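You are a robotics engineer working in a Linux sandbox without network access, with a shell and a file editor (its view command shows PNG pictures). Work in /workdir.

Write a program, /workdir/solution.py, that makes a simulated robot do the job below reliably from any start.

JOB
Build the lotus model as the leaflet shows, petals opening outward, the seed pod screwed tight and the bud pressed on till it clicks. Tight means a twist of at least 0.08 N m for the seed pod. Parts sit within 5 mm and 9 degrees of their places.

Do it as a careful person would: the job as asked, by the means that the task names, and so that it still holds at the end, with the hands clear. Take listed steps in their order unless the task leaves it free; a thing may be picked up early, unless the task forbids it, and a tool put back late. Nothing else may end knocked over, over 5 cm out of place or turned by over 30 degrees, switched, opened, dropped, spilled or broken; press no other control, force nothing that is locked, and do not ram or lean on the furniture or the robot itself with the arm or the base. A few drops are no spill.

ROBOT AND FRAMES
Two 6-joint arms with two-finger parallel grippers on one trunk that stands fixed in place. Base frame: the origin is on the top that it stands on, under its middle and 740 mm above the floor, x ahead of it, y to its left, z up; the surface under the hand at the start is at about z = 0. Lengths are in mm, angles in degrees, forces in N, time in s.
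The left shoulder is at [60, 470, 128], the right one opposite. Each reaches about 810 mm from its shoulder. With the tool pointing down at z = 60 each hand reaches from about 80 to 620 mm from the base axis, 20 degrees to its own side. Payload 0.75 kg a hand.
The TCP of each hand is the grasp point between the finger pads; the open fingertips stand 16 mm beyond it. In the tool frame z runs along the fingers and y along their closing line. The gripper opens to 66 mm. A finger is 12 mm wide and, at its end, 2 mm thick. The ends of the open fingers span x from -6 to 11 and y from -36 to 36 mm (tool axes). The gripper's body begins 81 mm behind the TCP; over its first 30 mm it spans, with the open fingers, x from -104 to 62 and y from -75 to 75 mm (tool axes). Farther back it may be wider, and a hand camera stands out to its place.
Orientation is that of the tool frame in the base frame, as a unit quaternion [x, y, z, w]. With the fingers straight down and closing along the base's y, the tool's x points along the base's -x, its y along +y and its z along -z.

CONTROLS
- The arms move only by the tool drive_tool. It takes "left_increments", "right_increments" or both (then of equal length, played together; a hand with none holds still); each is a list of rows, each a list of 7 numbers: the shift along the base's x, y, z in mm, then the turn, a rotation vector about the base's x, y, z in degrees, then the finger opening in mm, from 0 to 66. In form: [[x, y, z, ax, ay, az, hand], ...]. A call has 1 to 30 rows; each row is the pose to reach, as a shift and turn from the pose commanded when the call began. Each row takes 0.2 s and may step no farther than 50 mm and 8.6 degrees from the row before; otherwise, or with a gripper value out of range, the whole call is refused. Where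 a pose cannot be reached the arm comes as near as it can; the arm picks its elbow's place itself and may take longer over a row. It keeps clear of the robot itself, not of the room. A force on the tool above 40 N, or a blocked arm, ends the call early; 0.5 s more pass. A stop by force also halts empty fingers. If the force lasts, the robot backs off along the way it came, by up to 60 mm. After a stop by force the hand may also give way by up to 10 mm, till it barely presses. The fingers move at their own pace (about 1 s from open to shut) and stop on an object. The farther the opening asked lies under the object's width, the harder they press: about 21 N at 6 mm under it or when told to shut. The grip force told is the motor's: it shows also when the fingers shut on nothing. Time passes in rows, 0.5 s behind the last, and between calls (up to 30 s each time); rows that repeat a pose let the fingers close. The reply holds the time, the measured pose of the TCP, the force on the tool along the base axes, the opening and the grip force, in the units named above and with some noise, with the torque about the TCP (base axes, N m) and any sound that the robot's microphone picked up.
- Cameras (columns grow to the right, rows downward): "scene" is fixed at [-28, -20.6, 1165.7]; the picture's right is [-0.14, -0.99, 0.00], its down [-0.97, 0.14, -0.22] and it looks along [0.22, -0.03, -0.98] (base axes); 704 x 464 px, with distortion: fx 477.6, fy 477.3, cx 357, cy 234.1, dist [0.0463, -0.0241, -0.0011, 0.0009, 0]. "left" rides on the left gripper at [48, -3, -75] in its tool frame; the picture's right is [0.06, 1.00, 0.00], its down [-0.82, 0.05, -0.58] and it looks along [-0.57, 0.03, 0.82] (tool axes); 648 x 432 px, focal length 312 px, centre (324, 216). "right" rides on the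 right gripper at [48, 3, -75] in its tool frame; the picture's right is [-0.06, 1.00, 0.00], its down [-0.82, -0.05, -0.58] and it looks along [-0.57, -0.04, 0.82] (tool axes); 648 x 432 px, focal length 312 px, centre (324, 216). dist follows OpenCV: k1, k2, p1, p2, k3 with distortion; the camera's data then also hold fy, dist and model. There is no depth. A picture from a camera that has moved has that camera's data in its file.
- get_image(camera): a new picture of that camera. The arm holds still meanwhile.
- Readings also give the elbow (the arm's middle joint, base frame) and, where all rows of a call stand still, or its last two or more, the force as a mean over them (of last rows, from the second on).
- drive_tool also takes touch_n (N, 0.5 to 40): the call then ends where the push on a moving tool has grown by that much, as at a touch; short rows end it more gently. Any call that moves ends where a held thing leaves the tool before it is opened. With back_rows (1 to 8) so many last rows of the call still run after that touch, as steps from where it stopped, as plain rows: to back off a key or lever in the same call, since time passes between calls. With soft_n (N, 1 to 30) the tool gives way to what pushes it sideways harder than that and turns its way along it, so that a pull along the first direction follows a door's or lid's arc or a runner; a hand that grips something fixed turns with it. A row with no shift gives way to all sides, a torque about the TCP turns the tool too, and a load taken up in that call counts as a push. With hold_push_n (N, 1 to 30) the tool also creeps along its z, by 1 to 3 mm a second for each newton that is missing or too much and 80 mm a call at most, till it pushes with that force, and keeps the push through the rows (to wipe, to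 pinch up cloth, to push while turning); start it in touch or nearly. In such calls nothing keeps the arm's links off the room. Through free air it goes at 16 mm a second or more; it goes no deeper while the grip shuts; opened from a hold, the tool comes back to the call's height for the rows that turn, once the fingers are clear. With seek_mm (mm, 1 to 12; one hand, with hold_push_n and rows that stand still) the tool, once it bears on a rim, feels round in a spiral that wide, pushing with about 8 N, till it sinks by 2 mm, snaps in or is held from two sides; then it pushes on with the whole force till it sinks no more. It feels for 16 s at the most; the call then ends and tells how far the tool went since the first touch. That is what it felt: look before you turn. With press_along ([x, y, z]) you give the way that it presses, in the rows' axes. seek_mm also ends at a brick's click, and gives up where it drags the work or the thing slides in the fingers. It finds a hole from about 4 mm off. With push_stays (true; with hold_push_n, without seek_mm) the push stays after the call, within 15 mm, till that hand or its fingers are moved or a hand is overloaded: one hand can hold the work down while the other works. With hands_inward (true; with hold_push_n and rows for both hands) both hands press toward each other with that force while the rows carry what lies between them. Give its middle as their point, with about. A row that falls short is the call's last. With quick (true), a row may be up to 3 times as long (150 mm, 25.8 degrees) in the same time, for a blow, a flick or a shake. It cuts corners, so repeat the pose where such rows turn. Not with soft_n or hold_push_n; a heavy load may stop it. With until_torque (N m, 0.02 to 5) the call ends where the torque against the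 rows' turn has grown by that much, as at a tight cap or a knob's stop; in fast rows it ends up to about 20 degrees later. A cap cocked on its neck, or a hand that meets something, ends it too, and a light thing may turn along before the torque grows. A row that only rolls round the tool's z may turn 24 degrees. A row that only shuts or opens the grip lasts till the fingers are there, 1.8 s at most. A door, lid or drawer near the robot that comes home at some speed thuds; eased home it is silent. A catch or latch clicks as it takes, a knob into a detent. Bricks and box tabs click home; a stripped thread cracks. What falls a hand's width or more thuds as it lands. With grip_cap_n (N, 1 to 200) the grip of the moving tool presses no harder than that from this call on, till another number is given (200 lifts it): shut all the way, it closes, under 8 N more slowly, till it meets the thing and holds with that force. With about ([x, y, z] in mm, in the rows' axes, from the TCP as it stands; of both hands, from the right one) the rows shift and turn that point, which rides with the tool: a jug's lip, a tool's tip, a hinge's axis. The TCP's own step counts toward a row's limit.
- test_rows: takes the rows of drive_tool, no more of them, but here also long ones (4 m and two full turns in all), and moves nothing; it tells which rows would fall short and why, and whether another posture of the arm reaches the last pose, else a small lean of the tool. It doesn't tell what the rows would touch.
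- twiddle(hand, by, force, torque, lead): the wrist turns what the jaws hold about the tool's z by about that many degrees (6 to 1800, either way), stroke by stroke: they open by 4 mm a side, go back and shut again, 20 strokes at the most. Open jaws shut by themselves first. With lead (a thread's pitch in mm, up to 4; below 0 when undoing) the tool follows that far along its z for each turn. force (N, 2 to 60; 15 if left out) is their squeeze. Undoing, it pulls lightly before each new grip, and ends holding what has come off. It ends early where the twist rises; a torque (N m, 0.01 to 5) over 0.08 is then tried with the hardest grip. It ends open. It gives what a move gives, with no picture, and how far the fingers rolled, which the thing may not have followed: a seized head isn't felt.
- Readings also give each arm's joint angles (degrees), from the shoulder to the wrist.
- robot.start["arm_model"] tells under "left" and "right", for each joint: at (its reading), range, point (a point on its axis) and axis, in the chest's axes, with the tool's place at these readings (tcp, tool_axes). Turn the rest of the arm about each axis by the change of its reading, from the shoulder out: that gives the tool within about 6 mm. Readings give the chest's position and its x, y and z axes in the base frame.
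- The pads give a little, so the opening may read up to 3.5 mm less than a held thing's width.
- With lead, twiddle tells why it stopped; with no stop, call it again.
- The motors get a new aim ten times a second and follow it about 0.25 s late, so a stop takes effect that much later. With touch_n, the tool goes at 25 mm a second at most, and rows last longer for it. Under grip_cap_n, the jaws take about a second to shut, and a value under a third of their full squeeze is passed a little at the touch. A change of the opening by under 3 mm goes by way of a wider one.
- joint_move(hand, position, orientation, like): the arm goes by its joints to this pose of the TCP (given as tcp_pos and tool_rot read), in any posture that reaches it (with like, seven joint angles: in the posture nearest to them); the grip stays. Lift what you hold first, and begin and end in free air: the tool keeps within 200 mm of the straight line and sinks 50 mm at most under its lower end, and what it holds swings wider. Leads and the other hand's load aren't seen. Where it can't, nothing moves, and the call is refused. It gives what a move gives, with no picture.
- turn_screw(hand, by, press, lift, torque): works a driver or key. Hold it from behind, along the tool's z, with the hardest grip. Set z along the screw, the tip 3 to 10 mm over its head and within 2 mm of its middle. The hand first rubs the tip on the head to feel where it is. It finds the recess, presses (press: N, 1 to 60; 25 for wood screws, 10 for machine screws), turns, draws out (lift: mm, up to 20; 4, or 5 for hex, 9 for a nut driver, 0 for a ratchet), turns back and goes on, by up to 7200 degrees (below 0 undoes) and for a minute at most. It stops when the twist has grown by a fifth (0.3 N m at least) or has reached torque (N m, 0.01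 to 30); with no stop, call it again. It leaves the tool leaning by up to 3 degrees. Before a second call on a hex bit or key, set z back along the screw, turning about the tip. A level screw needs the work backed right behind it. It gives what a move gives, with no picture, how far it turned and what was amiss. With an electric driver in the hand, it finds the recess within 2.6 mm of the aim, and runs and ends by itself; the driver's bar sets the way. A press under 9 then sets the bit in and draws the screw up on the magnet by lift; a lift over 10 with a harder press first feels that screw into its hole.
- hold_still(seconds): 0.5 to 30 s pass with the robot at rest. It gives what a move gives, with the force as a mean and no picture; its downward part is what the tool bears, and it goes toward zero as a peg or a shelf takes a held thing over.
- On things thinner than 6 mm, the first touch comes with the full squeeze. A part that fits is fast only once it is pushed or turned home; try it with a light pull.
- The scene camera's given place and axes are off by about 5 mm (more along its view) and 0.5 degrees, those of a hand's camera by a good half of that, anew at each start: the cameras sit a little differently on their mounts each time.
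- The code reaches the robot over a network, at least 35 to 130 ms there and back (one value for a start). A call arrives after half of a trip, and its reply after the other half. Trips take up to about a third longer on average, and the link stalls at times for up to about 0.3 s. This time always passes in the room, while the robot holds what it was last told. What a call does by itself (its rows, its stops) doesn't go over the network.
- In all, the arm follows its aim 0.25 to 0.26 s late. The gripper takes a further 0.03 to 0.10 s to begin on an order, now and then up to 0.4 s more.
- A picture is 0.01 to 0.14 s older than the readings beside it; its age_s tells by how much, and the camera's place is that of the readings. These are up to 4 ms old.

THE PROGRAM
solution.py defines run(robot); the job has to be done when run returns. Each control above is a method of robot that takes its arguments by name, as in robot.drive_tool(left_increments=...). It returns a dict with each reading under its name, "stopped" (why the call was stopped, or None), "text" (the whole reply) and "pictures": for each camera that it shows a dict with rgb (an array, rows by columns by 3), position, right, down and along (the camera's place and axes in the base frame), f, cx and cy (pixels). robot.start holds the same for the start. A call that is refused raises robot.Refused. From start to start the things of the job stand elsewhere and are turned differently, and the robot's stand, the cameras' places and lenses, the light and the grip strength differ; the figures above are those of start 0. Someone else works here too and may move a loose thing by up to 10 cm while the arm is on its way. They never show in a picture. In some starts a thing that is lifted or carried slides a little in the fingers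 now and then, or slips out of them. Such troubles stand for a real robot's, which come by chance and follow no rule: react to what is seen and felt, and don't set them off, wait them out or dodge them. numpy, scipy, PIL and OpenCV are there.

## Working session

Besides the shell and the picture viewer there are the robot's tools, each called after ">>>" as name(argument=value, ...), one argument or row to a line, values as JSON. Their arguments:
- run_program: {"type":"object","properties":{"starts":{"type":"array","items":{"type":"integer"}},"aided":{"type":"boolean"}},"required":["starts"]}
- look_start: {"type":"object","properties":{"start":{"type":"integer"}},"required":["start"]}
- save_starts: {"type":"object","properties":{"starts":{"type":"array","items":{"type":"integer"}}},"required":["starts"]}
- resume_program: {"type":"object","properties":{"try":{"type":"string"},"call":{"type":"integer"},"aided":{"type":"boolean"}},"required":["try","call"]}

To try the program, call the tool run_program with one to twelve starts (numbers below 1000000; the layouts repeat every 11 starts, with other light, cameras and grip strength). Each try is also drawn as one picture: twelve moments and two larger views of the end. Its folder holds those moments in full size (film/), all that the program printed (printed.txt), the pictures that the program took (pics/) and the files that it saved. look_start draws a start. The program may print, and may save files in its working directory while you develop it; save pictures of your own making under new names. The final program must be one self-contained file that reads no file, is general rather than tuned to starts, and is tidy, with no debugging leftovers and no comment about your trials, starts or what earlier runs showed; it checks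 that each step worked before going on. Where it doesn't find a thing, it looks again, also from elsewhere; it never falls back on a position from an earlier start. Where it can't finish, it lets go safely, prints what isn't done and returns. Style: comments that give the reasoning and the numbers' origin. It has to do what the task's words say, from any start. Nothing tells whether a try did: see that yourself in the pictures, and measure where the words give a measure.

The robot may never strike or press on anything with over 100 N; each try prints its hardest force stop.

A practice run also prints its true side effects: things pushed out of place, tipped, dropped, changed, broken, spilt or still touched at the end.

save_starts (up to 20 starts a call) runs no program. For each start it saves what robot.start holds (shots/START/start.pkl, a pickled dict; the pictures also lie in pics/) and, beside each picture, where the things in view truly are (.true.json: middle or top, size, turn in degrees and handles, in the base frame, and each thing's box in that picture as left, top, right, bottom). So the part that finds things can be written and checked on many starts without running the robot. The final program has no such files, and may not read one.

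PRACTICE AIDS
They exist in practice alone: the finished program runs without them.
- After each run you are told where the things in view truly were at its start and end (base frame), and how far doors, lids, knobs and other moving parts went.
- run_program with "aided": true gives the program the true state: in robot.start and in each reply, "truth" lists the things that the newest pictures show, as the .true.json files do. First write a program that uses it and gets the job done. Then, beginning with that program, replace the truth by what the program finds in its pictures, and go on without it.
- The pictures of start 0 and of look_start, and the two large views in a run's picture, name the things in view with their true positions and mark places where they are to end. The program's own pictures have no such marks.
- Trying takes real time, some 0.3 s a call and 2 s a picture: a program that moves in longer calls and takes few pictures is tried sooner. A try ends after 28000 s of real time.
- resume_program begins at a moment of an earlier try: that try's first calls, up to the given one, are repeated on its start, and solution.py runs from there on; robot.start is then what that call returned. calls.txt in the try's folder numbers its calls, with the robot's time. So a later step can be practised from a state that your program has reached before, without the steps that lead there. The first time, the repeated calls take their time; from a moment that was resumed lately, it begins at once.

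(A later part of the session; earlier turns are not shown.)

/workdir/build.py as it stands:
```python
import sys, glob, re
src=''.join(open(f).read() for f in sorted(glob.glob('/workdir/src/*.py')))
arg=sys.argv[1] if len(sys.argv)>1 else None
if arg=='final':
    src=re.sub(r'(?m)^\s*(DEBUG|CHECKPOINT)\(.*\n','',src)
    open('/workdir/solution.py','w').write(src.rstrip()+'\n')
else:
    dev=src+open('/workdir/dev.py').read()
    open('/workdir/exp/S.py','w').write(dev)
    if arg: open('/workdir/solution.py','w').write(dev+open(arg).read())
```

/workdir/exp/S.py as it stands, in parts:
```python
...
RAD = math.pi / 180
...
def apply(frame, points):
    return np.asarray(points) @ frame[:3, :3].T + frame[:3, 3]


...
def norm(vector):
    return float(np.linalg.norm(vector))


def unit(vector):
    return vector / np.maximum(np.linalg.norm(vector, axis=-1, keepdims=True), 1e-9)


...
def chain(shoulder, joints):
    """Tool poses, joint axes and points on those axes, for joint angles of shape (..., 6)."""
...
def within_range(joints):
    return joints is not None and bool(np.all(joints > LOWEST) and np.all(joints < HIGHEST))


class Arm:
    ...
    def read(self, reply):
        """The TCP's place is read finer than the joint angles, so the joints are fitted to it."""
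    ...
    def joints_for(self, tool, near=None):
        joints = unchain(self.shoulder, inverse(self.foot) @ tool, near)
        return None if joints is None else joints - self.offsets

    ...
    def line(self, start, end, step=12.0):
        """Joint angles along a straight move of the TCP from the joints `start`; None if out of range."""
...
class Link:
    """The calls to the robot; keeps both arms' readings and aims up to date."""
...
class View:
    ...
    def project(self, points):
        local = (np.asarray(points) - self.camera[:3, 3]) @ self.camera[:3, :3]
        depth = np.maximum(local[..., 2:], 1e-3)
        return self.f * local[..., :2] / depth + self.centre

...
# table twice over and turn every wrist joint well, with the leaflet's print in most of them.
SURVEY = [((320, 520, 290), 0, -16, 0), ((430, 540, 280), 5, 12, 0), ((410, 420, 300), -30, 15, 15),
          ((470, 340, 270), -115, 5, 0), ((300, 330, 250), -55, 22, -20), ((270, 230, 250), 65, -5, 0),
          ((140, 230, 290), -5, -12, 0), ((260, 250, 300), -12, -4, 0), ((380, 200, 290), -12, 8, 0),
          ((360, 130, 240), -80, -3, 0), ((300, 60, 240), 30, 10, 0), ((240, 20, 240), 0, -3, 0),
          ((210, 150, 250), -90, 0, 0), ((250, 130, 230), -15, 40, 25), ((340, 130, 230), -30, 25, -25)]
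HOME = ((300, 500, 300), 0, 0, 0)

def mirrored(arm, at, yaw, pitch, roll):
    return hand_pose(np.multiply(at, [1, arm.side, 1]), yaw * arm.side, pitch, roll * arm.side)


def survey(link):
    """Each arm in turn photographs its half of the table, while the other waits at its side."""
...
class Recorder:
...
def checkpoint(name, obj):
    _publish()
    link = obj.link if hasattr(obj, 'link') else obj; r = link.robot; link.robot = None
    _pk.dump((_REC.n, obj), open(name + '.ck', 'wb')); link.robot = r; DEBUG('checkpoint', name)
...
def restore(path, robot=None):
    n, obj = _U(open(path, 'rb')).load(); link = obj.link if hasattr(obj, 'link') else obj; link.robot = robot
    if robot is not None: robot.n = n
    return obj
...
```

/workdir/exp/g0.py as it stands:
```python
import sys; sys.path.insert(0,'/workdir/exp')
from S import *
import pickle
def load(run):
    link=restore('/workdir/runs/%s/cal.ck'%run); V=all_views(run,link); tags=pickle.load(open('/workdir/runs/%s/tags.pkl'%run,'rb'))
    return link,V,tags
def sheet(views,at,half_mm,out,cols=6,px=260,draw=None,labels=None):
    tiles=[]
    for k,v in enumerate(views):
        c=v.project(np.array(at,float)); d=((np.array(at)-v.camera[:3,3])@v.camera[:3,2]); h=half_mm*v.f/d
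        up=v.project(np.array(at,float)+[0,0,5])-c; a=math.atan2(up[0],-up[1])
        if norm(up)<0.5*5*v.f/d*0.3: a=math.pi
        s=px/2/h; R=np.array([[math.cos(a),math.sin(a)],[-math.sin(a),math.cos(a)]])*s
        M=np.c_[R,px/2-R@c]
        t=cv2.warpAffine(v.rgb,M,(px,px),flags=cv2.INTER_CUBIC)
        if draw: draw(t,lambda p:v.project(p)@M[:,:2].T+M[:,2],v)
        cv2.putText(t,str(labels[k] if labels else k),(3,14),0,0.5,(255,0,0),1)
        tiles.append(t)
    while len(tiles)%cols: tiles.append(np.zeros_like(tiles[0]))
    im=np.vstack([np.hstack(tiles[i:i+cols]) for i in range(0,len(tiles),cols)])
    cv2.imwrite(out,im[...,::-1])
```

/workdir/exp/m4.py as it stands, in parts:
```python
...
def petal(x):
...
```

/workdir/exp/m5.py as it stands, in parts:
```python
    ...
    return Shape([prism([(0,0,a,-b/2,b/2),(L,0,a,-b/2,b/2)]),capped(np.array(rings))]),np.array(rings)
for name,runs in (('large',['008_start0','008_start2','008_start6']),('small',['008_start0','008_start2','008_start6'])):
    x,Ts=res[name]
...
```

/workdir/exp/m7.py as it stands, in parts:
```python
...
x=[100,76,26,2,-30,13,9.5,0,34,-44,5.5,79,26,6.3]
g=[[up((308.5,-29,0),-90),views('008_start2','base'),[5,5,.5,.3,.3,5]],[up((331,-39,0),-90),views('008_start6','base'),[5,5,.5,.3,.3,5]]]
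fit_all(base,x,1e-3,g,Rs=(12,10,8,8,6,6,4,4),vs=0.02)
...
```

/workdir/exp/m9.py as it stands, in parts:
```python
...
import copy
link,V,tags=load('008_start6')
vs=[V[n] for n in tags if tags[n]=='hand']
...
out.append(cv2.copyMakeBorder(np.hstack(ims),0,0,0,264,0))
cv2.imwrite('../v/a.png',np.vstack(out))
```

View /workdir/v/a.png

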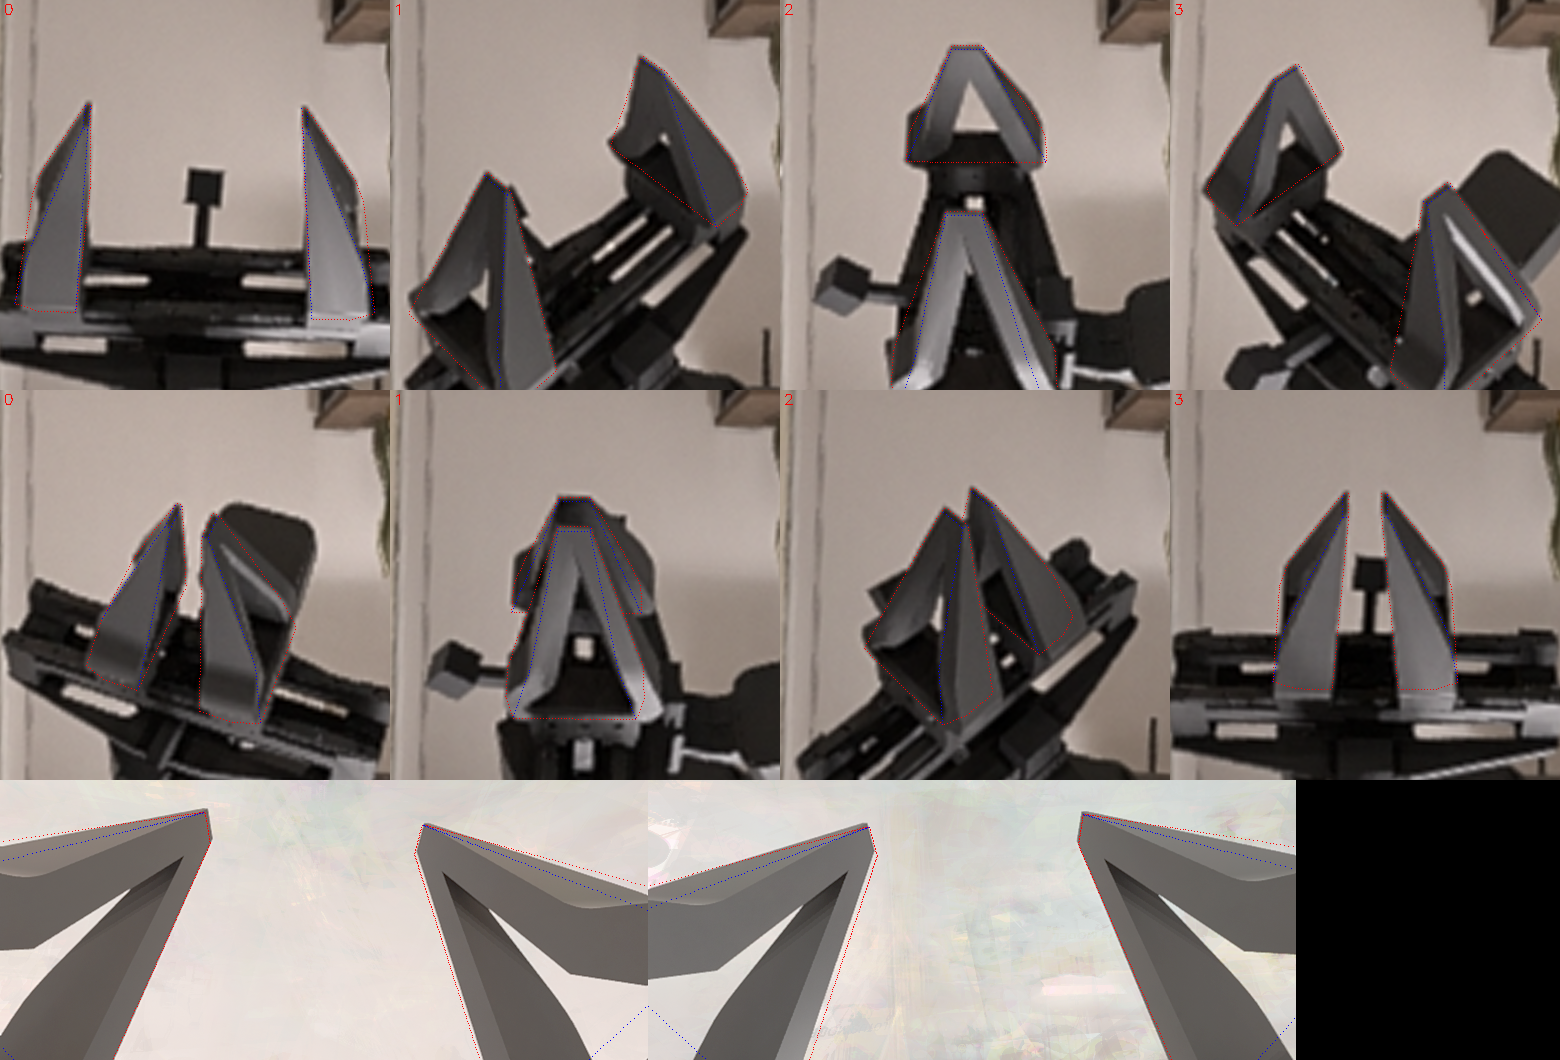

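```bash
cd /workdir
cd exp; export OMP_NUM_THREADS=1 OPENBLAS_NUM_THREADS=1; cat > m10.py <<'E'
from g0 import *
rows=[]
for run in ('008_start0','008_start2','008_start6'):
    link=restore('/workdir/runs/%s/cal.ck'%run)
    gx,gy=np.meshgrid(np.arange(660,60,-1.),np.arange(760,-800,-1.),indexing='ij'); P=np.stack([gx,gy,gx*0+8],-1); best=np.zeros(gx.shape); im=np.zeros(gx.shape+(3,),np.uint8)
    for v in link.views:
        q=v.project(P).astype(np.float32); d=P-v.camera[:3,3]; w=(-unit(d)[...,2])**3/np.linalg.norm(d,axis=-1)
        fing=(q[...,1]>125+np.maximum(0,(200-np.minimum(q[...,0],648-q[...,0]))*0.15))&((abs(q[...,0]-324)>70+(q[...,1]-150)*0.3))
        w*=(q[...,0]>0)&(q[...,0]<647)&(q[...,1]>0)&(q[...,1]<431)&~fing
        m=w>best; best[m]=w[m]; im[m]=cv2.remap(v.rgb,q[...,0],q[...,1],cv2.INTER_LINEAR)[m]
    for x in range(100,660,100): cv2.line(im,(0,660-x),(1560,660-x),(255,0,0)); cv2.putText(im,str(x),(0,660-x),0,.4,(255,255,0))
    for y in range(-700,760,100): cv2.line(im,(760-y,0),(760-y,600),(255,0,0)); cv2.putText(im,str(y),(760-y,12),0,.4,(255,255,0))
    rows.append(im[...,::-1])
cv2.imwrite('../v/a.png',np.vstack(rows))
E
python3 m10.py
```

```text
(no output)
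```

View /workdir/v/a.png

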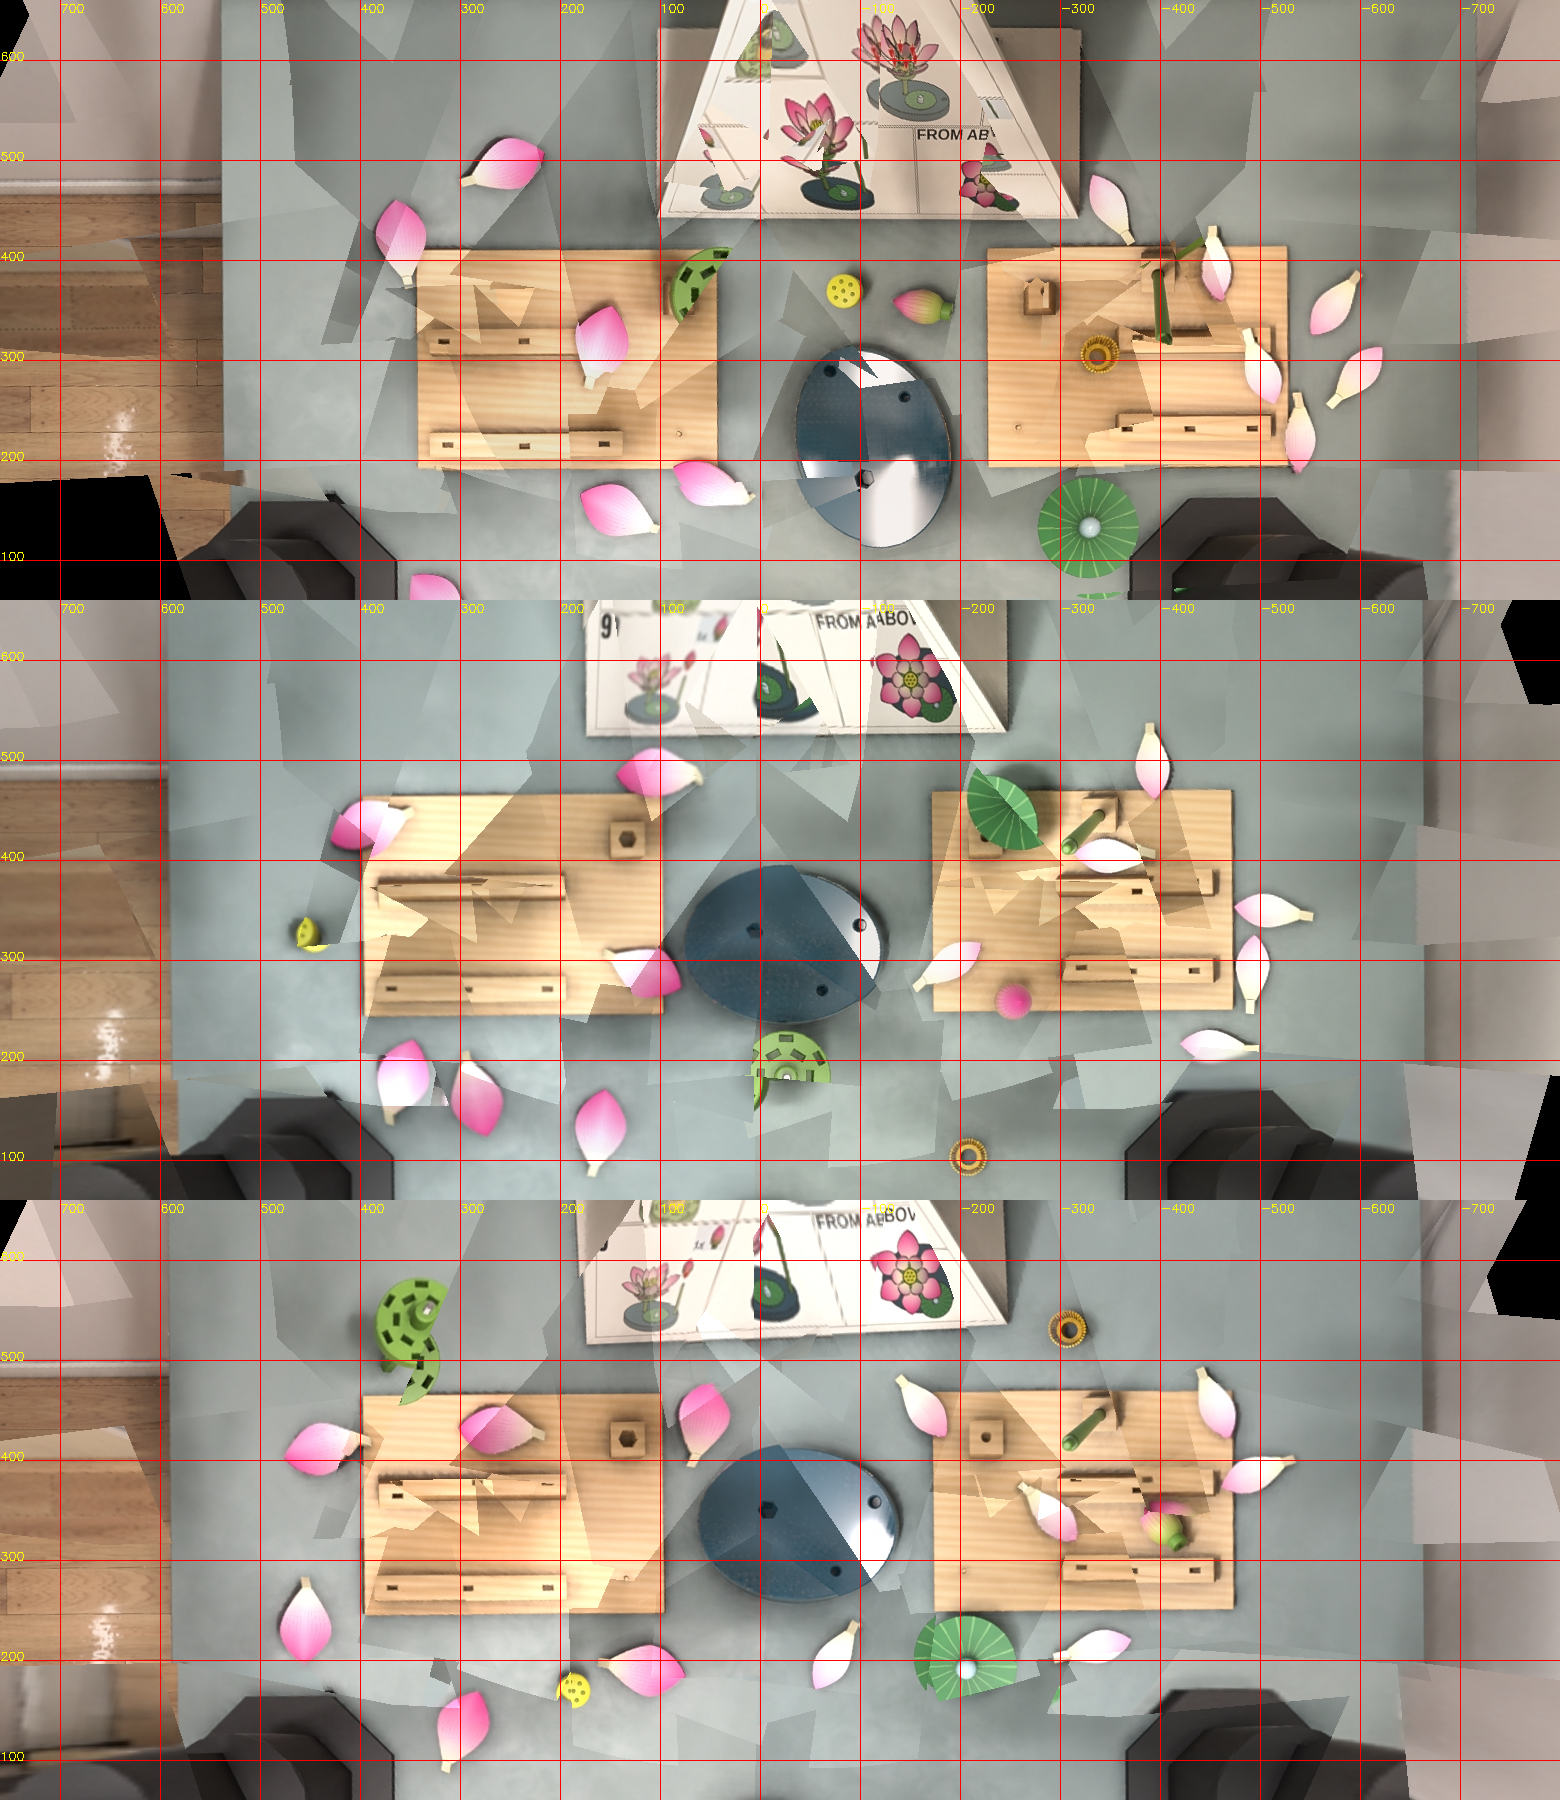

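```bash
cd /workdir
python3 - <<'E'
p='/workdir/src/30_calib.py'; s=open(p).read()
s=s.replace("SURVEY = [((320, 520, 290), 0, -16, 0), ((430, 540, 280), 5, 12, 0), ((410, 420, 300), -30, 15, 15),","SURVEY = [((340, 470, 290), 0, -16, 0), ((430, 450, 270), 40, 12, 0), ((410, 420, 300), -30, 15, 15),")
s=s.replace("HOME = ((300, 500, 300), 0, 0, 0)","HOME = ((300, 460, 300), 0, 0, 0)")
open(p,'w').write(s)
E
cat > exp/e6.py <<'E'
def run(robot):
    robot = Recorder(robot); link = Link(robot)
    link.views = survey(link); checkpoint('raw', link)
E
python3 build.py exp/e6.py; cd exp; python3 - <<'E'
from S import *
class R: start=_pk.load(open('/workdir/shots/0/start.pkl','rb'))
l=Link(R); print(R.start['arm_model']['left']['point'][:3],R.start['chest position'])
a=l.arms[1]; prev=a.joints_for(mirrored(a,*HOME))
for p in SURVEY+[HOME]:
    j=a.joints_for(mirrored(a,*p)); J=np.linspace(prev,j,20); T,ax,pt=chain(a.shoulder,J); prev=j
    box=np.array([[x,y,z] for x,y in ((-104,22),(-104,-22),(0,75),(0,-75),(62,0)) for z in (-81,-140)])
    hy=min(apply(t,box)[:,1].min() for t in T); corner=pt[:,1]+np.stack([np.sin(J[:,1]*RAD)*np.cos(J[:,0]*RAD),np.sin(J[:,1]*RAD)*np.sin(J[:,0]*RAD),np.cos(J[:,1]*RAD)],1)*300
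    print(j.round(0),within_range(j),round(hy),pt[:,:,1].min().round(),corner[:,1].min().round())
E
```

```text
Traceback (most recent call last):
  File "<stdin>", line 2, in <module>
  File "<stdin>", line 2, in R
NameError: name '_pk' is not defined
```

```bash
cd /workdir/exp; python3 - <<'E'
from S import *
import pickle
class R: start=pickle.load(open('/workdir/shots/0/start.pkl','rb'))
l=Link(R); print(R.start['arm_model']['left']['point'][:3],R.start['chest position'],R.start['arm_model']['left']['range'])
a=l.arms[1]; prev=a.joints_for(mirrored(a,*HOME))
for p in SURVEY+[HOME]:
    j=a.joints_for(mirrored(a,*p)); J=np.linspace(prev,j,20); T,ax,pt=chain(a.shoulder,J); prev=j
    box=np.array([[x,y,z] for x,y in ((-104,22),(-104,-22),(0,75),(0,-75),(62,0)) for z in (-81,-140)])
    hy=min(apply(t,box)[:,1].min() for t in T); corner=pt[:,1]+np.stack([np.sin(J[:,1]*RAD)*np.cos(J[:,0]*RAD),np.sin(J[:,1]*RAD)*np.sin(J[:,0]*RAD),np.cos(J[:,1]*RAD)],1)*300
    print(j.round(0),within_range(j),round(hy),pt[:,:,1].min().round(),corner[:,1].min().round(),end=' | ')
E
```

```text
[[60.0, 470.0, -48.0], [60.0, 470.0, 0.0], [60.0, 470.0, 0.0]] [0.1, 0.1, 127.9] [[-175.0, 175.0], [-104.0, 70.0], [0.0, 0.0], [2.0, 178.0], [-175.0, 175.0], [-105.0, 126.0], [-175.0, 175.0]]
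[  0.  -4.  84.   0. 116.   0.] True -545 -472.0 -474.0 | [ 8. -3. 86. -9. 89. 47.] True -545 -470.0 -472.0 | [  5.  -9.  88.   6.  88. -40.] True -521 -470.0 -474.0 | [ 15.  16.  60.   5. 104. -98.] True -491 -470.0 -474.0 | [ 22. -28. 115.  12.  74. -15.] True -433 -502.0 -522.0 | [ 46.  -9.  96.   5.  91. 111.] True -433 -502.0 -525.0 | [ 64. -16.  96.  11. 106.  61.] True -344 -491.0 -542.0 | [ 46.  -8.  86.   2. 106.  35.] True -322 -491.0 -542.0 | [42.  8. 68. -4. 97. 29.] True -322 -470.0 -501.0 | [ 49.  22.  57.  -2. 103. -31.] True -277 -470.0 -440.0 | [ 64.  26.  52. -10. 103.  92.] True -187 -470.0 -385.0 | [ 67.  29.  45.   3. 107.  68.] True -123 -470.0 -354.0 | [ 65.  -1.  87.   0.  94. -25.] True -212 -470.0 -475.0 | [ 78.  -8. 108. -39.  65.  50.] True -213 -470.0 -510.0 | [ 55.   1.  92. -12.  64.  53.] True -233 -470.0 -510.0 | [  2. -21.  97.  -0. 104.   2.] True -535 -476.0 -496.0 | 
```

>>> run_program(
  starts=[11,12,13,14,15,16,17,18,19,20,21],
  aided=true,
)

```text
start 11: the program ran to its end; ended at 105 s after 63 calls; force stops 0; side effects: none; picture: runs/009_start11/film.png
truly, at the start (base frame, mm): blue pond base middle [216.0, -109.0, 13.0], turned 16.0 degrees; flower stem middle [363.0, 83.0, 70.0], turned -90.0 degrees; large petal middle [179.0, 48.0, 7.0], turned 43.0 degrees; large petal middle [496.0, 258.0, 3.0], turned -68.0 degrees; large petal middle [315.0, 163.0, 25.0], turned -19.0 degrees; large petal middle [420.0, 359.0, 3.0], turned 1.0 degrees; large petal middle [56.0, 322.0, 3.0], turned 43.0 degrees; large petal middle [150.0, 143.0, 3.0], turned 65.0 degrees; small petal middle [394.0, -452.0, 10.0], turned -171.0 degrees; small petal middle [450.0, -350.0, 3.0], turned 29.0 degrees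; small petal middle [226.0, -535.0, 5.0], turned 142.0 degrees; small petal middle [291.0, -498.0, 19.0], turned -112.0 degrees; small petal middle [281.0, -593.0, 3.0], turned -42.0 degrees; small petal middle [356.0, -574.0, 3.0], turned 142.0 degrees; yellow stamen ring middle [300.0, -332.0, 20.0], turned 25.0 degrees; bud stalk middle [391.0, -395.0, 84.0], turned -90.0 degrees
truly, at the end (base frame, mm): blue pond base middle [216.0, -109.0, 13.0], turned 16.0 degrees; flower stem middle [363.0, 83.0, 70.0], turned -90.0 degrees; large petal middle [179.0, 48.0, 7.0], turned 43.0 degrees; large petal middle [496.0, 258.0, 3.0], turned -68.0 degrees; large petal middle [315.0, 163.0, 25.0], turned -19.0 degrees; large petal middle [420.0, 359.0, 3.0], turned 1.0 degrees; large petal middle [56.0, 322.0, 3.0], turned 43.0 degrees; large petal middle [150.0, 143.0, 3.0], turned 65.0 degrees; small petal middle [394.0, -452.0, 10.0], turned -171.0 degrees; small petal middle [450.0, -350.0, 3.0], turned 29.0 degrees; small petal middle [226.0, -535.0, 5.0], turned 142.0 degrees; small petal middle [291.0, -498.0, 19.0], turned -112.0 degrees; small petal middle [281.0, -593.0, 3.0], turned -42.0 degrees; small petal middle [356.0, -574.0, 3.0], turned 142.0 degrees; yellow stamen ring middle [300.0, -332.0, 20.0], turned 25.0 degrees; bud stalk middle [391.0, -395.0, 84.0], turned -90.0 degrees
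  63   104 checkpoint raw

start 12: the program ran to its end; ended at 110 s after 63 calls; force stops 0; side effects: none; picture: runs/009_start12/film.png
truly, at the start (base frame, mm): blue pond base middle [315.0, 46.0, 13.0], turned -89.0 degrees; flower stem middle [415.0, 285.0, 66.0], turned -96.0 degrees; large petal middle [357.0, 527.0, 7.0], turned -68.0 degrees; large petal middle [368.0, 402.0, 25.0], turned 37.0 degrees; large petal middle [188.0, 388.0, 3.0], turned -119.0 degrees; large petal middle [552.0, 416.0, 3.0], turned -69.0 degrees; large petal middle [209.0, 496.0, 6.0], turned -29.0 degrees; large petal middle [123.0, 35.0, 3.0], turned -4.0 degrees; small petal middle [482.0, -39.0, 3.0], turned -34.0 degrees; small petal middle [326.0, -440.0, 3.0], turned -34.0 degrees; small petal middle [477.0, -198.0, 9.0], turned 154.0 degrees; small petal middle [425.0, -138.0, 32.0], turned 157.0 degrees; small petal middle [395.0, -241.0, 18.0], turned -102.0 degrees; yellow stamen ring middle [166.0, -320.0, 12.0], turned 25.0 degrees; bud stalk middle [441.0, -245.0, 84.0], turned -90.0 degrees; round lotus leaf middle [525.0, -287.0, 33.0], turned -95.0 degrees
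truly, at the end (base frame, mm): blue pond base middle [315.0, 46.0, 13.0], turned -89.0 degrees; flower stem middle [415.0, 285.0, 66.0], turned -96.0 degrees; large petal middle [357.0, 527.0, 7.0], turned -68.0 degrees; large petal middle [368.0, 402.0, 25.0], turned 37.0 degrees; large petal middle [188.0, 388.0, 3.0], turned -119.0 degrees; large petal middle [552.0, 416.0, 3.0], turned -69.0 degrees; large petal middle [209.0, 496.0, 6.0], turned -29.0 degrees; large petal middle [123.0, 35.0, 3.0], turned -4.0 degrees; small petal middle [464.0, -369.0, 10.0], turned 138.0 degrees; small petal middle [482.0, -39.0, 3.0], turned -34.0 degrees; small petal middle [326.0, -440.0, 3.0], turned -34.0 degrees; small petal middle [477.0, -198.0, 9.0], turned 154.0 degrees; small petal middle [425.0, -138.0, 32.0], turned 157.0 degrees; small petal middle [395.0, -241.0, 18.0], turned -102.0 degrees; yellow stamen ring middle [166.0, -320.0, 12.0], turned 25.0 degrees; bud stalk middle [441.0, -245.0, 84.0], turned -90.0 degrees
  63   110 checkpoint raw

start 13: the program ran to its end; ended at 106 s after 63 calls; force stops 0; side effects: none; picture: runs/009_start13/film.png
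truly, at the start (base frame, mm): blue pond base middle [307.0, -27.0, 13.0], turned -90.0 degrees; flower stem middle [183.0, -22.0, 58.0], turned -92.0 degrees; large petal middle [177.0, 359.0, 3.0], turned -17.0 degrees; large petal middle [287.0, 116.0, 11.0], turned -115.0 degrees; large petal middle [124.0, 161.0, 3.0], turned -10.0 degrees; large petal middle [432.0, 385.0, 11.0], turned 118.0 degrees; large petal middle [480.0, 97.0, 3.0], turned 93.0 degrees; large petal middle [164.0, 284.0, 3.0], turned -166.0 degrees; small petal middle [341.0, -516.0, 3.0], turned 82.0 degrees; small petal middle [288.0, -189.0, 11.0], turned -81.0 degrees; small petal middle [206.0, -460.0, 3.0], turned 85.0 degrees; small petal middle [278.0, -494.0, 3.0], turned -4.0 degrees; small petal middle [399.0, -358.0, 11.0], turned 86.0 degrees; small petal middle [492.0, -396.0, 7.0], turned -176.0 degrees; yellow stamen ring middle [98.0, -210.0, 12.0], turned -4.0 degrees; bud stalk middle [441.0, -345.0, 84.0], turned -90.0 degrees
truly, at the end (base frame, mm): blue pond base middle [307.0, -27.0, 13.0], turned -90.0 degrees; flower stem middle [183.0, -22.0, 58.0], turned -92.0 degrees; large petal middle [177.0, 359.0, 3.0], turned -17.0 degrees; large petal middle [287.0, 116.0, 11.0], turned -115.0 degrees; large petal middle [124.0, 161.0, 3.0], turned -10.0 degrees; large petal middle [432.0, 385.0, 11.0], turned 118.0 degrees; large petal middle [480.0, 97.0, 3.0], turned 93.0 degrees; large petal middle [164.0, 284.0, 3.0], turned -166.0 degrees; small petal middle [341.0, -516.0, 3.0], turned 82.0 degrees; small petal middle [288.0, -189.0, 11.0], turned -81.0 degrees; small petal middle [206.0, -460.0, 3.0], turned 85.0 degrees; small petal middle [278.0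, -494.0, 3.0], turned -4.0 degrees; small petal middle [399.0, -358.0, 11.0], turned 86.0 degrees; small petal middle [492.0, -396.0, 7.0], turned -176.0 degrees; yellow stamen ring middle [98.0, -210.0, 12.0], turned -4.0 degrees; bud stalk middle [441.0, -345.0, 84.0], turned -90.0 degrees
  63   106 checkpoint raw

start 14: the program ran to its end; ended at 110 s after 63 calls; force stops 0; side effects: none; picture: runs/009_start14/film.png
truly, at the start (base frame, mm): blue pond base middle [293.0, 44.0, 13.0], turned -87.0 degrees; flower stem middle [461.0, 124.0, 58.0], turned -115.0 degrees; large petal middle [210.0, 390.0, 7.0], turned 26.0 degrees; large petal middle [194.0, 282.0, 3.0], turned -74.0 degrees; large petal middle [366.0, 216.0, 11.0], turned -33.0 degrees; large petal middle [325.0, 556.0, 3.0], turned 107.0 degrees; large petal middle [340.0, 327.0, 18.0], turned 166.0 degrees; large petal middle [456.0, 538.0, 3.0], turned 70.0 degrees; small petal middle [461.0, 12.0, 3.0], turned 143.0 degrees; small petal middle [446.0, -401.0, 3.0], turned -158.0 degrees; small petal middle [249.0, -111.0, 11.0], turned -158.0 degrees; small petal middle [189.0, -247.0, 3.0], turned 78.0 degrees; small petal middle [435.0, -283.0, 11.0], turned -4.0 degrees; small petal middle [493.0, -278.0, 3.0], turned 100.0 degrees; yellow stamen ring middle [472.0, -52.0, 12.0], turned -151.0 degrees; bud stalk middle [441.0, -245.0, 84.0], turned -90.0 degrees
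truly, at the end (base frame, mm): blue pond base middle [293.0, 44.0, 13.0], turned -87.0 degrees; flower stem middle [461.0, 124.0, 58.0], turned -115.0 degrees; large petal middle [210.0, 390.0, 7.0], turned 26.0 degrees; large petal middle [194.0, 282.0, 3.0], turned -74.0 degrees; large petal middle [366.0, 216.0, 11.0], turned -33.0 degrees; large petal middle [325.0, 556.0, 3.0], turned 107.0 degrees; large petal middle [340.0, 327.0, 18.0], turned 166.0 degrees; large petal middle [456.0, 538.0, 3.0], turned 70.0 degrees; small petal middle [461.0, 12.0, 3.0], turned 143.0 degrees; small petal middle [446.0, -401.0, 3.0], turned -158.0 degrees; small petal middle [249.0, -111.0, 11.0], turned -158.0 degrees; small petal middle [189.0, -247.0, 3.0], turned 78.0 degrees; small petal middle [435.0, -283.0, 11.0], turned -4.0 degrees; small petal middle [493.0, -278.0, 3.0], turned 100.0 degrees; yellow stamen ring middle [472.0, -52.0, 12.0], turned -151.0 degrees; bud stalk middle [441.0, -245.0, 84.0], turned -90.0 degrees
  63   110 checkpoint raw

start 15: the program ran to its end; ended at 108 s after 63 calls; force stops 0; side effects: none; picture: runs/009_start15/film.png
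truly, at the start (base frame, mm): blue pond base middle [375.0, 80.0, 13.0], turned 176.0 degrees; flower stem middle [413.0, 233.0, 70.0], turned -90.0 degrees; large petal middle [325.0, 460.0, 11.0], turned 109.0 degrees; large petal middle [166.0, 239.0, 3.0], turned -129.0 degrees; large petal middle [320.0, 222.0, 11.0], turned -56.0 degrees; large petal middle [445.0, 458.0, 11.0], turned 73.0 degrees; large petal middle [165.0, 346.0, 3.0], turned 36.0 degrees; large petal middle [486.0, 307.0, 3.0], turned 65.0 degrees; small petal middle [367.0, -442.0, 3.0], turned 69.0 degrees; small petal middle [226.0, -236.0, 6.0], turned 106.0 degrees; small petal middle [435.0, -203.0, 11.0], turned -38.0 degrees; small petal middle [217.0, -57.0, 3.0], turned 159.0 degrees; small petal middle [220.0, -328.0, 6.0], turned 173.0 degrees; small petal middle [236.0, -131.0, 7.0], turned 58.0 degrees; yellow stamen ring middle [326.0, -201.0, 20.0], turned -127.0 degrees; bud stalk middle [441.0, -245.0, 84.0], turned -90.0 degrees
truly, at the end (base frame, mm): blue pond base middle [375.0, 80.0, 13.0], turned 176.0 degrees; flower stem middle [413.0, 233.0, 70.0], turned -90.0 degrees; large petal middle [325.0, 460.0, 11.0], turned 109.0 degrees; large petal middle [166.0, 239.0, 3.0], turned -129.0 degrees; large petal middle [320.0, 222.0, 11.0], turned -56.0 degrees; large petal middle [445.0, 458.0, 11.0], turned 73.0 degrees; large petal middle [165.0, 346.0, 3.0], turned 36.0 degrees; large petal middle [486.0, 307.0, 3.0], turned 65.0 degrees; small petal middle [367.0, -442.0, 3.0], turned 69.0 degrees; small petal middle [226.0, -236.0, 6.0], turned 106.0 degrees; small petal middle [435.0, -203.0, 11.0], turned -38.0 degrees; small petal middle [217.0,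 -57.0, 3.0], turned 159.0 degrees; small petal middle [220.0, -328.0, 6.0], turned 173.0 degrees; small petal middle [236.0, -131.0, 7.0], turned 58.0 degrees; yellow stamen ring middle [326.0, -201.0, 20.0], turned -127.0 degrees; bud stalk middle [441.0, -245.0, 84.0], turned -90.0 degrees
  63   108 checkpoint raw

start 16: the program ran to its end; ended at 107 s after 63 calls; force stops 0; side effects: none; picture: runs/009_start16/film.png
truly, at the start (base frame, mm): blue pond base middle [274.0, 93.0, 13.0], turned 175.0 degrees; flower stem middle [463.0, 104.0, 58.0], turned 78.0 degrees; large petal middle [200.0, 556.0, 3.0], turned 62.0 degrees; large petal middle [412.0, 233.0, 31.0], turned 151.0 degrees; large petal middle [388.0, 321.0, 21.0], turned 0.0 degrees; large petal middle [489.0, 373.0, 6.0], turned -8.0 degrees; large petal middle [323.0, 590.0, 3.0], turned 33.0 degrees; small petal middle [462.0, -409.0, 3.0], turned -53.0 degrees; small petal middle [217.0, -327.0, 3.0], turned 71.0 degrees; small petal middle [338.0, -406.0, 3.0], turned -5.0 degrees; small petal middle [187.0, -174.0, 3.0], turned 175.0 degrees; small petal middle [312.0, -72.0, 10.0], turned -133.0 degrees; small petal middle [488.0, -325.0, 6.0], turned -25.0 degrees; yellow stamen ring middle [523.0, -211.0, 12.0], turned 122.0 degrees; bud stalk middle [441.0, -245.0, 84.0], turned -90.0 degrees; round lotus leaf middle [413.0, -86.0, 41.0], turned -86.0 degrees
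truly, at the end (base frame, mm): blue pond base middle [274.0, 93.0, 13.0], turned 175.0 degrees; flower stem middle [463.0, 104.0, 58.0], turned 78.0 degrees; large petal middle [204.0, 341.0, 3.0], turned -145.0 degrees; large petal middle [200.0, 556.0, 3.0], turned 62.0 degrees; large petal middle [412.0, 233.0, 31.0], turned 151.0 degrees; large petal middle [388.0, 321.0, 21.0], turned 0.0 degrees; large petal middle [489.0, 373.0, 6.0], turned -8.0 degrees; large petal middle [323.0, 590.0, 3.0], turned 33.0 degrees; small petal middle [462.0, -409.0, 3.0], turned -53.0 degrees; small petal middle [217.0, -327.0, 3.0], turned 71.0 degrees; small petal middle [338.0, -406.0, 3.0], turned -5.0 degrees; small petal middle [187.0, -174.0, 3.0], turned 175.0 degrees; small petal middle [312.0, -72.0, 10.0], turned -133.0 degrees; small petal middle [488.0, -325.0, 6.0], turned -25.0 degrees; yellow stamen ring middle [523.0, -211.0, 12.0], turned 122.0 degrees; bud stalk middle [441.0, -245.0, 84.0], turned -90.0 degrees
  63   107 checkpoint raw

start 17: the program ran to its end; ended at 106 s after 63 calls; force stops 0; side effects: none; picture: runs/009_start17/film.png
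truly, at the start (base frame, mm): blue pond base middle [328.0, -40.0, 13.0], turned -90.0 degrees; flower stem middle [495.0, 368.0, 58.0], turned -153.0 degrees; large petal middle [187.0, 118.0, 3.0], turned -100.0 degrees; large petal middle [237.0, 455.0, 3.0], turned 179.0 degrees; large petal middle [433.0, 56.0, 3.0], turned -13.0 degrees; large petal middle [126.0, 299.0, 3.0], turned -23.0 degrees; large petal middle [409.0, 431.0, 6.0], turned 98.0 degrees; large petal middle [425.0, 257.0, 11.0], turned 83.0 degrees; small petal middle [448.0, -164.0, 9.0], turned -128.0 degrees; small petal middle [199.0, -77.0, 3.0], turned 148.0 degrees; small petal middle [341.0, -289.0, 11.0], turned -136.0 degrees; small petal middle [204.0, -334.0, 3.0], turned -78.0 degrees; small petal middle [449.0, -457.0, 10.0], turned -163.0 degrees; small petal middle [380.0, -501.0, 7.0], turned 109.0 degrees; yellow stamen ring middle [522.0, -314.0, 12.0], turned -90.0 degrees; bud stalk middle [441.0, -345.0, 84.0], turned -90.0 degrees
truly, at the end (base frame, mm): blue pond base middle [328.0, -40.0, 13.0], turned -90.0 degrees; flower stem middle [495.0, 368.0, 58.0], turned -153.0 degrees; large petal middle [187.0, 118.0, 3.0], turned -100.0 degrees; large petal middle [237.0, 455.0, 3.0], turned 179.0 degrees; large petal middle [433.0, 56.0, 3.0], turned -13.0 degrees; large petal middle [409.0, 431.0, 6.0], turned 98.0 degrees; large petal middle [425.0, 257.0, 11.0], turned 83.0 degrees; small petal middle [448.0, -164.0, 9.0], turned -128.0 degrees; small petal middle [199.0, -77.0, 3.0], turned 148.0 degrees; small petal middle [341.0, -289.0, 11.0], turned -136.0 degrees; small petal middle [204.0, -334.0, 3.0], turned -78.0 degrees; small petal middle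 [449.0, -457.0, 10.0], turned -163.0 degrees; small petal middle [380.0, -501.0, 7.0], turned 109.0 degrees; yellow stamen ring middle [522.0, -314.0, 12.0], turned -90.0 degrees; bud stalk middle [441.0, -345.0, 84.0], turned -90.0 degrees; round lotus leaf middle [196.0, -204.0, 33.0], turned -170.0 degrees
  63   106 checkpoint raw

start 18: the program ran to its end; ended at 109 s after 63 calls; force stops 0; side effects: none; picture: runs/009_start18/film.png
truly, at the start (base frame, mm): blue pond base middle [393.0, 66.0, 13.0], turned -3.0 degrees; flower stem middle [413.0, 233.0, 70.0], turned -90.0 degrees; large petal middle [530.0, 561.0, 3.0], turned 119.0 degrees; large petal middle [531.0, 376.0, 3.0], turned 134.0 degrees; large petal middle [337.0, 201.0, 10.0], turned -101.0 degrees; large petal middle [334.0, 601.0, 3.0], turned 75.0 degrees; large petal middle [396.0, 349.0, 18.0], turned 19.0 degrees; large petal middle [200.0, 380.0, 3.0], turned -120.0 degrees; small petal middle [313.0, -240.0, 11.0], turned -88.0 degrees; small petal middle [226.0, 48.0, 3.0], turned 122.0 degrees; small petal middle [498.0, -225.0, 6.0], turned -169.0 degrees; small petal middle [333.0, -166.0, 11.0], turned -179.0 degrees; small petal middle [212.0, -369.0, 6.0], turned 29.0 degrees; small petal middle [198.0, -201.0, 3.0], turned -61.0 degrees; yellow stamen ring middle [231.0, -290.0, 16.0], turned 21.0 degrees; bud stalk middle [441.0, -245.0, 84.0], turned -90.0 degrees
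truly, at the end (base frame, mm): blue pond base middle [393.0, 66.0, 13.0], turned -3.0 degrees; flower stem middle [413.0, 233.0, 70.0], turned -90.0 degrees; large petal middle [530.0, 561.0, 3.0], turned 119.0 degrees; large petal middle [531.0, 376.0, 3.0], turned 134.0 degrees; large petal middle [337.0, 201.0, 10.0], turned -101.0 degrees; large petal middle [334.0, 601.0, 3.0], turned 75.0 degrees; large petal middle [396.0, 349.0, 18.0], turned 19.0 degrees; large petal middle [200.0, 380.0, 3.0], turned -120.0 degrees; small petal middle [313.0, -240.0, 11.0], turned -88.0 degrees; small petal middle [226.0, 48.0, 3.0], turned 122.0 degrees; small petal middle [498.0, -225.0, 6.0], turned -169.0 degrees; small petal middle [333.0, -166.0, 11.0], turned -179.0 degrees; small petal middle [212.0, -369.0, 6.0], turned 29.0 degrees; small petal middle [198.0, -201.0, 3.0], turned -61.0 degrees; yellow stamen ring middle [231.0, -290.0, 16.0], turned 21.0 degrees; bud stalk middle [441.0, -245.0, 84.0], turned -90.0 degrees
  63   109 checkpoint raw

start 19: the program ran to its end; ended at 109 s after 63 calls; force stops 0; side effects: none; picture: runs/009_start19/film.png
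truly, at the start (base frame, mm): blue pond base middle [375.0, 59.0, 13.0], turned -19.0 degrees; flower stem middle [454.0, 504.0, 58.0], turned -89.0 degrees; large petal middle [341.0, 593.0, 3.0], turned -58.0 degrees; large petal middle [300.0, 386.0, 41.0], turned 0.0 degrees; large petal middle [330.0, 277.0, 11.0], turned -85.0 degrees; large petal middle [197.0, 283.0, 3.0], turned -127.0 degrees; large petal middle [202.0, 376.0, 3.0], turned -154.0 degrees; large petal middle [459.0, 222.0, 9.0], turned -135.0 degrees; small petal middle [203.0, 68.0, 3.0], turned -23.0 degrees; small petal middle [211.0, -286.0, 3.0], turned -55.0 degrees; small petal middle [402.0, -94.0, 12.0], turned -26.0 degrees; small petal middle [387.0, -396.0, 8.0], turned 72.0 degrees; small petal middle [272.0, -400.0, 3.0], turned -34.0 degrees; small petal middle [393.0, -291.0, 19.0], turned 105.0 degrees; yellow stamen ring middle [593.0, -286.0, 12.0], turned -87.0 degrees; bud stalk middle [441.0, -245.0, 84.0], turned -90.0 degrees
truly, at the end (base frame, mm): blue pond base middle [375.0, 59.0, 13.0], turned -19.0 degrees; flower stem middle [454.0, 504.0, 58.0], turned -89.0 degrees; large petal middle [341.0, 593.0, 3.0], turned -58.0 degrees; large petal middle [300.0, 386.0, 41.0], turned 0.0 degrees; large petal middle [330.0, 277.0, 11.0], turned -85.0 degrees; large petal middle [197.0, 283.0, 3.0], turned -127.0 degrees; large petal middle [202.0, 376.0, 3.0], turned -154.0 degrees; large petal middle [459.0, 222.0, 9.0], turned -135.0 degrees; small petal middle [203.0, 68.0, 3.0], turned -23.0 degrees; small petal middle [211.0, -286.0, 3.0], turned -55.0 degrees; small petal middle [402.0, -94.0, 12.0], turned -26.0 degrees; small petal middle [387.0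, -396.0, 8.0], turned 72.0 degrees; small petal middle [272.0, -400.0, 3.0], turned -34.0 degrees; small petal middle [393.0, -291.0, 19.0], turned 105.0 degrees; yellow stamen ring middle [593.0, -286.0, 12.0], turned -87.0 degrees; bud stalk middle [441.0, -245.0, 84.0], turned -90.0 degrees
  63   109 checkpoint raw

start 20: the program ran to its end; ended at 108 s after 63 calls; force stops 0; side effects: none; picture: runs/009_start20/film.png
truly, at the start (base frame, mm): blue pond base middle [340.0, -36.0, 13.0], turned -91.0 degrees; flower stem middle [512.0, 284.0, 58.0], turned -164.0 degrees; large petal middle [187.0, 214.0, 3.0], turned 82.0 degrees; large petal middle [298.0, 143.0, 11.0], turned -7.0 degrees; large petal middle [232.0, 395.0, 4.0], turned -105.0 degrees; large petal middle [601.0, 328.0, 3.0], turned -84.0 degrees; large petal middle [177.0, 107.0, 3.0], turned 103.0 degrees; large petal middle [418.0, 263.0, 11.0], turned 50.0 degrees; small petal middle [276.0, -237.0, 11.0], turned 144.0 degrees; small petal middle [314.0, -157.0, 21.0], turned 65.0 degrees; small petal middle [425.0, -444.0, 11.0], turned -92.0 degrees; small petal middle [503.0, -346.0, 3.0], turned -5.0 degrees; small petal middle [339.0, -532.0, 3.0], turned 33.0 degrees; small petal middle [222.0, -434.0, 3.0], turned -90.0 degrees; yellow stamen ring middle [567.0, -321.0, 12.0], turned 157.0 degrees; bud stalk middle [441.0, -345.0, 84.0], turned -90.0 degrees
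truly, at the end (base frame, mm): blue pond base middle [340.0, -36.0, 13.0], turned -91.0 degrees; flower stem middle [512.0, 284.0, 58.0], turned -164.0 degrees; large petal middle [187.0, 214.0, 3.0], turned 82.0 degrees; large petal middle [298.0, 143.0, 11.0], turned -7.0 degrees; large petal middle [232.0, 395.0, 4.0], turned -105.0 degrees; large petal middle [601.0, 328.0, 3.0], turned -84.0 degrees; large petal middle [177.0, 107.0, 3.0], turned 103.0 degrees; large petal middle [418.0, 263.0, 11.0], turned 50.0 degrees; small petal middle [276.0, -237.0, 11.0], turned 144.0 degrees; small petal middle [314.0, -157.0, 21.0], turned 65.0 degrees; small petal middle [425.0, -444.0, 11.0], turned -92.0 degrees; small petal middle [503.0, -346.0, 3.0], turned -5.0 degrees; small petal middle [339.0, -532.0, 3.0], turned 33.0 degrees; small petal middle [222.0, -434.0, 3.0], turned -90.0 degrees; yellow stamen ring middle [567.0, -321.0, 12.0], turned 157.0 degrees; bud stalk middle [441.0, -345.0, 84.0], turned -90.0 degrees
  63   108 checkpoint raw

start 21: the program ran to its end; ended at 108 s after 63 calls; force stops 0; side effects: none; picture: runs/009_start21/film.png
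truly, at the start (base frame, mm): blue pond base middle [355.0, 0.0, 13.0], turned -87.0 degrees; flower stem middle [368.0, 186.0, 66.0], turned -172.0 degrees; large petal middle [592.0, 357.0, 3.0], turned 114.0 degrees; large petal middle [299.0, 364.0, 12.0], turned -92.0 degrees; large petal middle [221.0, 47.0, 3.0], turned 99.0 degrees; large petal middle [487.0, 518.0, 3.0], turned 159.0 degrees; large petal middle [471.0, 360.0, 9.0], turned 125.0 degrees; large petal middle [263.0, 154.0, 11.0], turned -122.0 degrees; small petal middle [321.0, -280.0, 13.0], turned 112.0 degrees; small petal middle [183.0, -160.0, 3.0], turned 66.0 degrees; small petal middle [446.0, -465.0, 3.0], turned -85.0 degrees; small petal middle [490.0, -56.0, 3.0], turned 143.0 degrees; small petal middle [295.0, -223.0, 11.0], turned -134.0 degrees; small petal middle [212.0, -227.0, 7.0], turned 2.0 degrees; yellow stamen ring middle [188.0, -327.0, 12.0], turned -77.0 degrees; bud stalk middle [441.0, -295.0, 84.0], turned -90.0 degrees
truly, at the end (base frame, mm): blue pond base middle [355.0, 0.0, 13.0], turned -87.0 degrees; flower stem middle [368.0, 186.0, 66.0], turned -172.0 degrees; large petal middle [592.0, 357.0, 3.0], turned 114.0 degrees; large petal middle [299.0, 364.0, 12.0], turned -92.0 degrees; large petal middle [221.0, 47.0, 3.0], turned 99.0 degrees; large petal middle [487.0, 518.0, 3.0], turned 159.0 degrees; large petal middle [471.0, 360.0, 9.0], turned 125.0 degrees; large petal middle [263.0, 154.0, 11.0], turned -122.0 degrees; small petal middle [321.0, -280.0, 13.0], turned 112.0 degrees; small petal middle [183.0, -160.0, 3.0], turned 66.0 degrees; small petal middle [446.0, -465.0, 3.0], turned -85.0 degrees; small petal middle [490.0,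 -56.0, 3.0], turned 143.0 degrees; small petal middle [295.0, -223.0, 11.0], turned -134.0 degrees; small petal middle [212.0, -227.0, 7.0], turned 2.0 degrees; yellow stamen ring middle [188.0, -327.0, 12.0], turned -77.0 degrees; bud stalk middle [441.0, -295.0, 84.0], turned -90.0 degrees
  63   108 checkpoint raw
```

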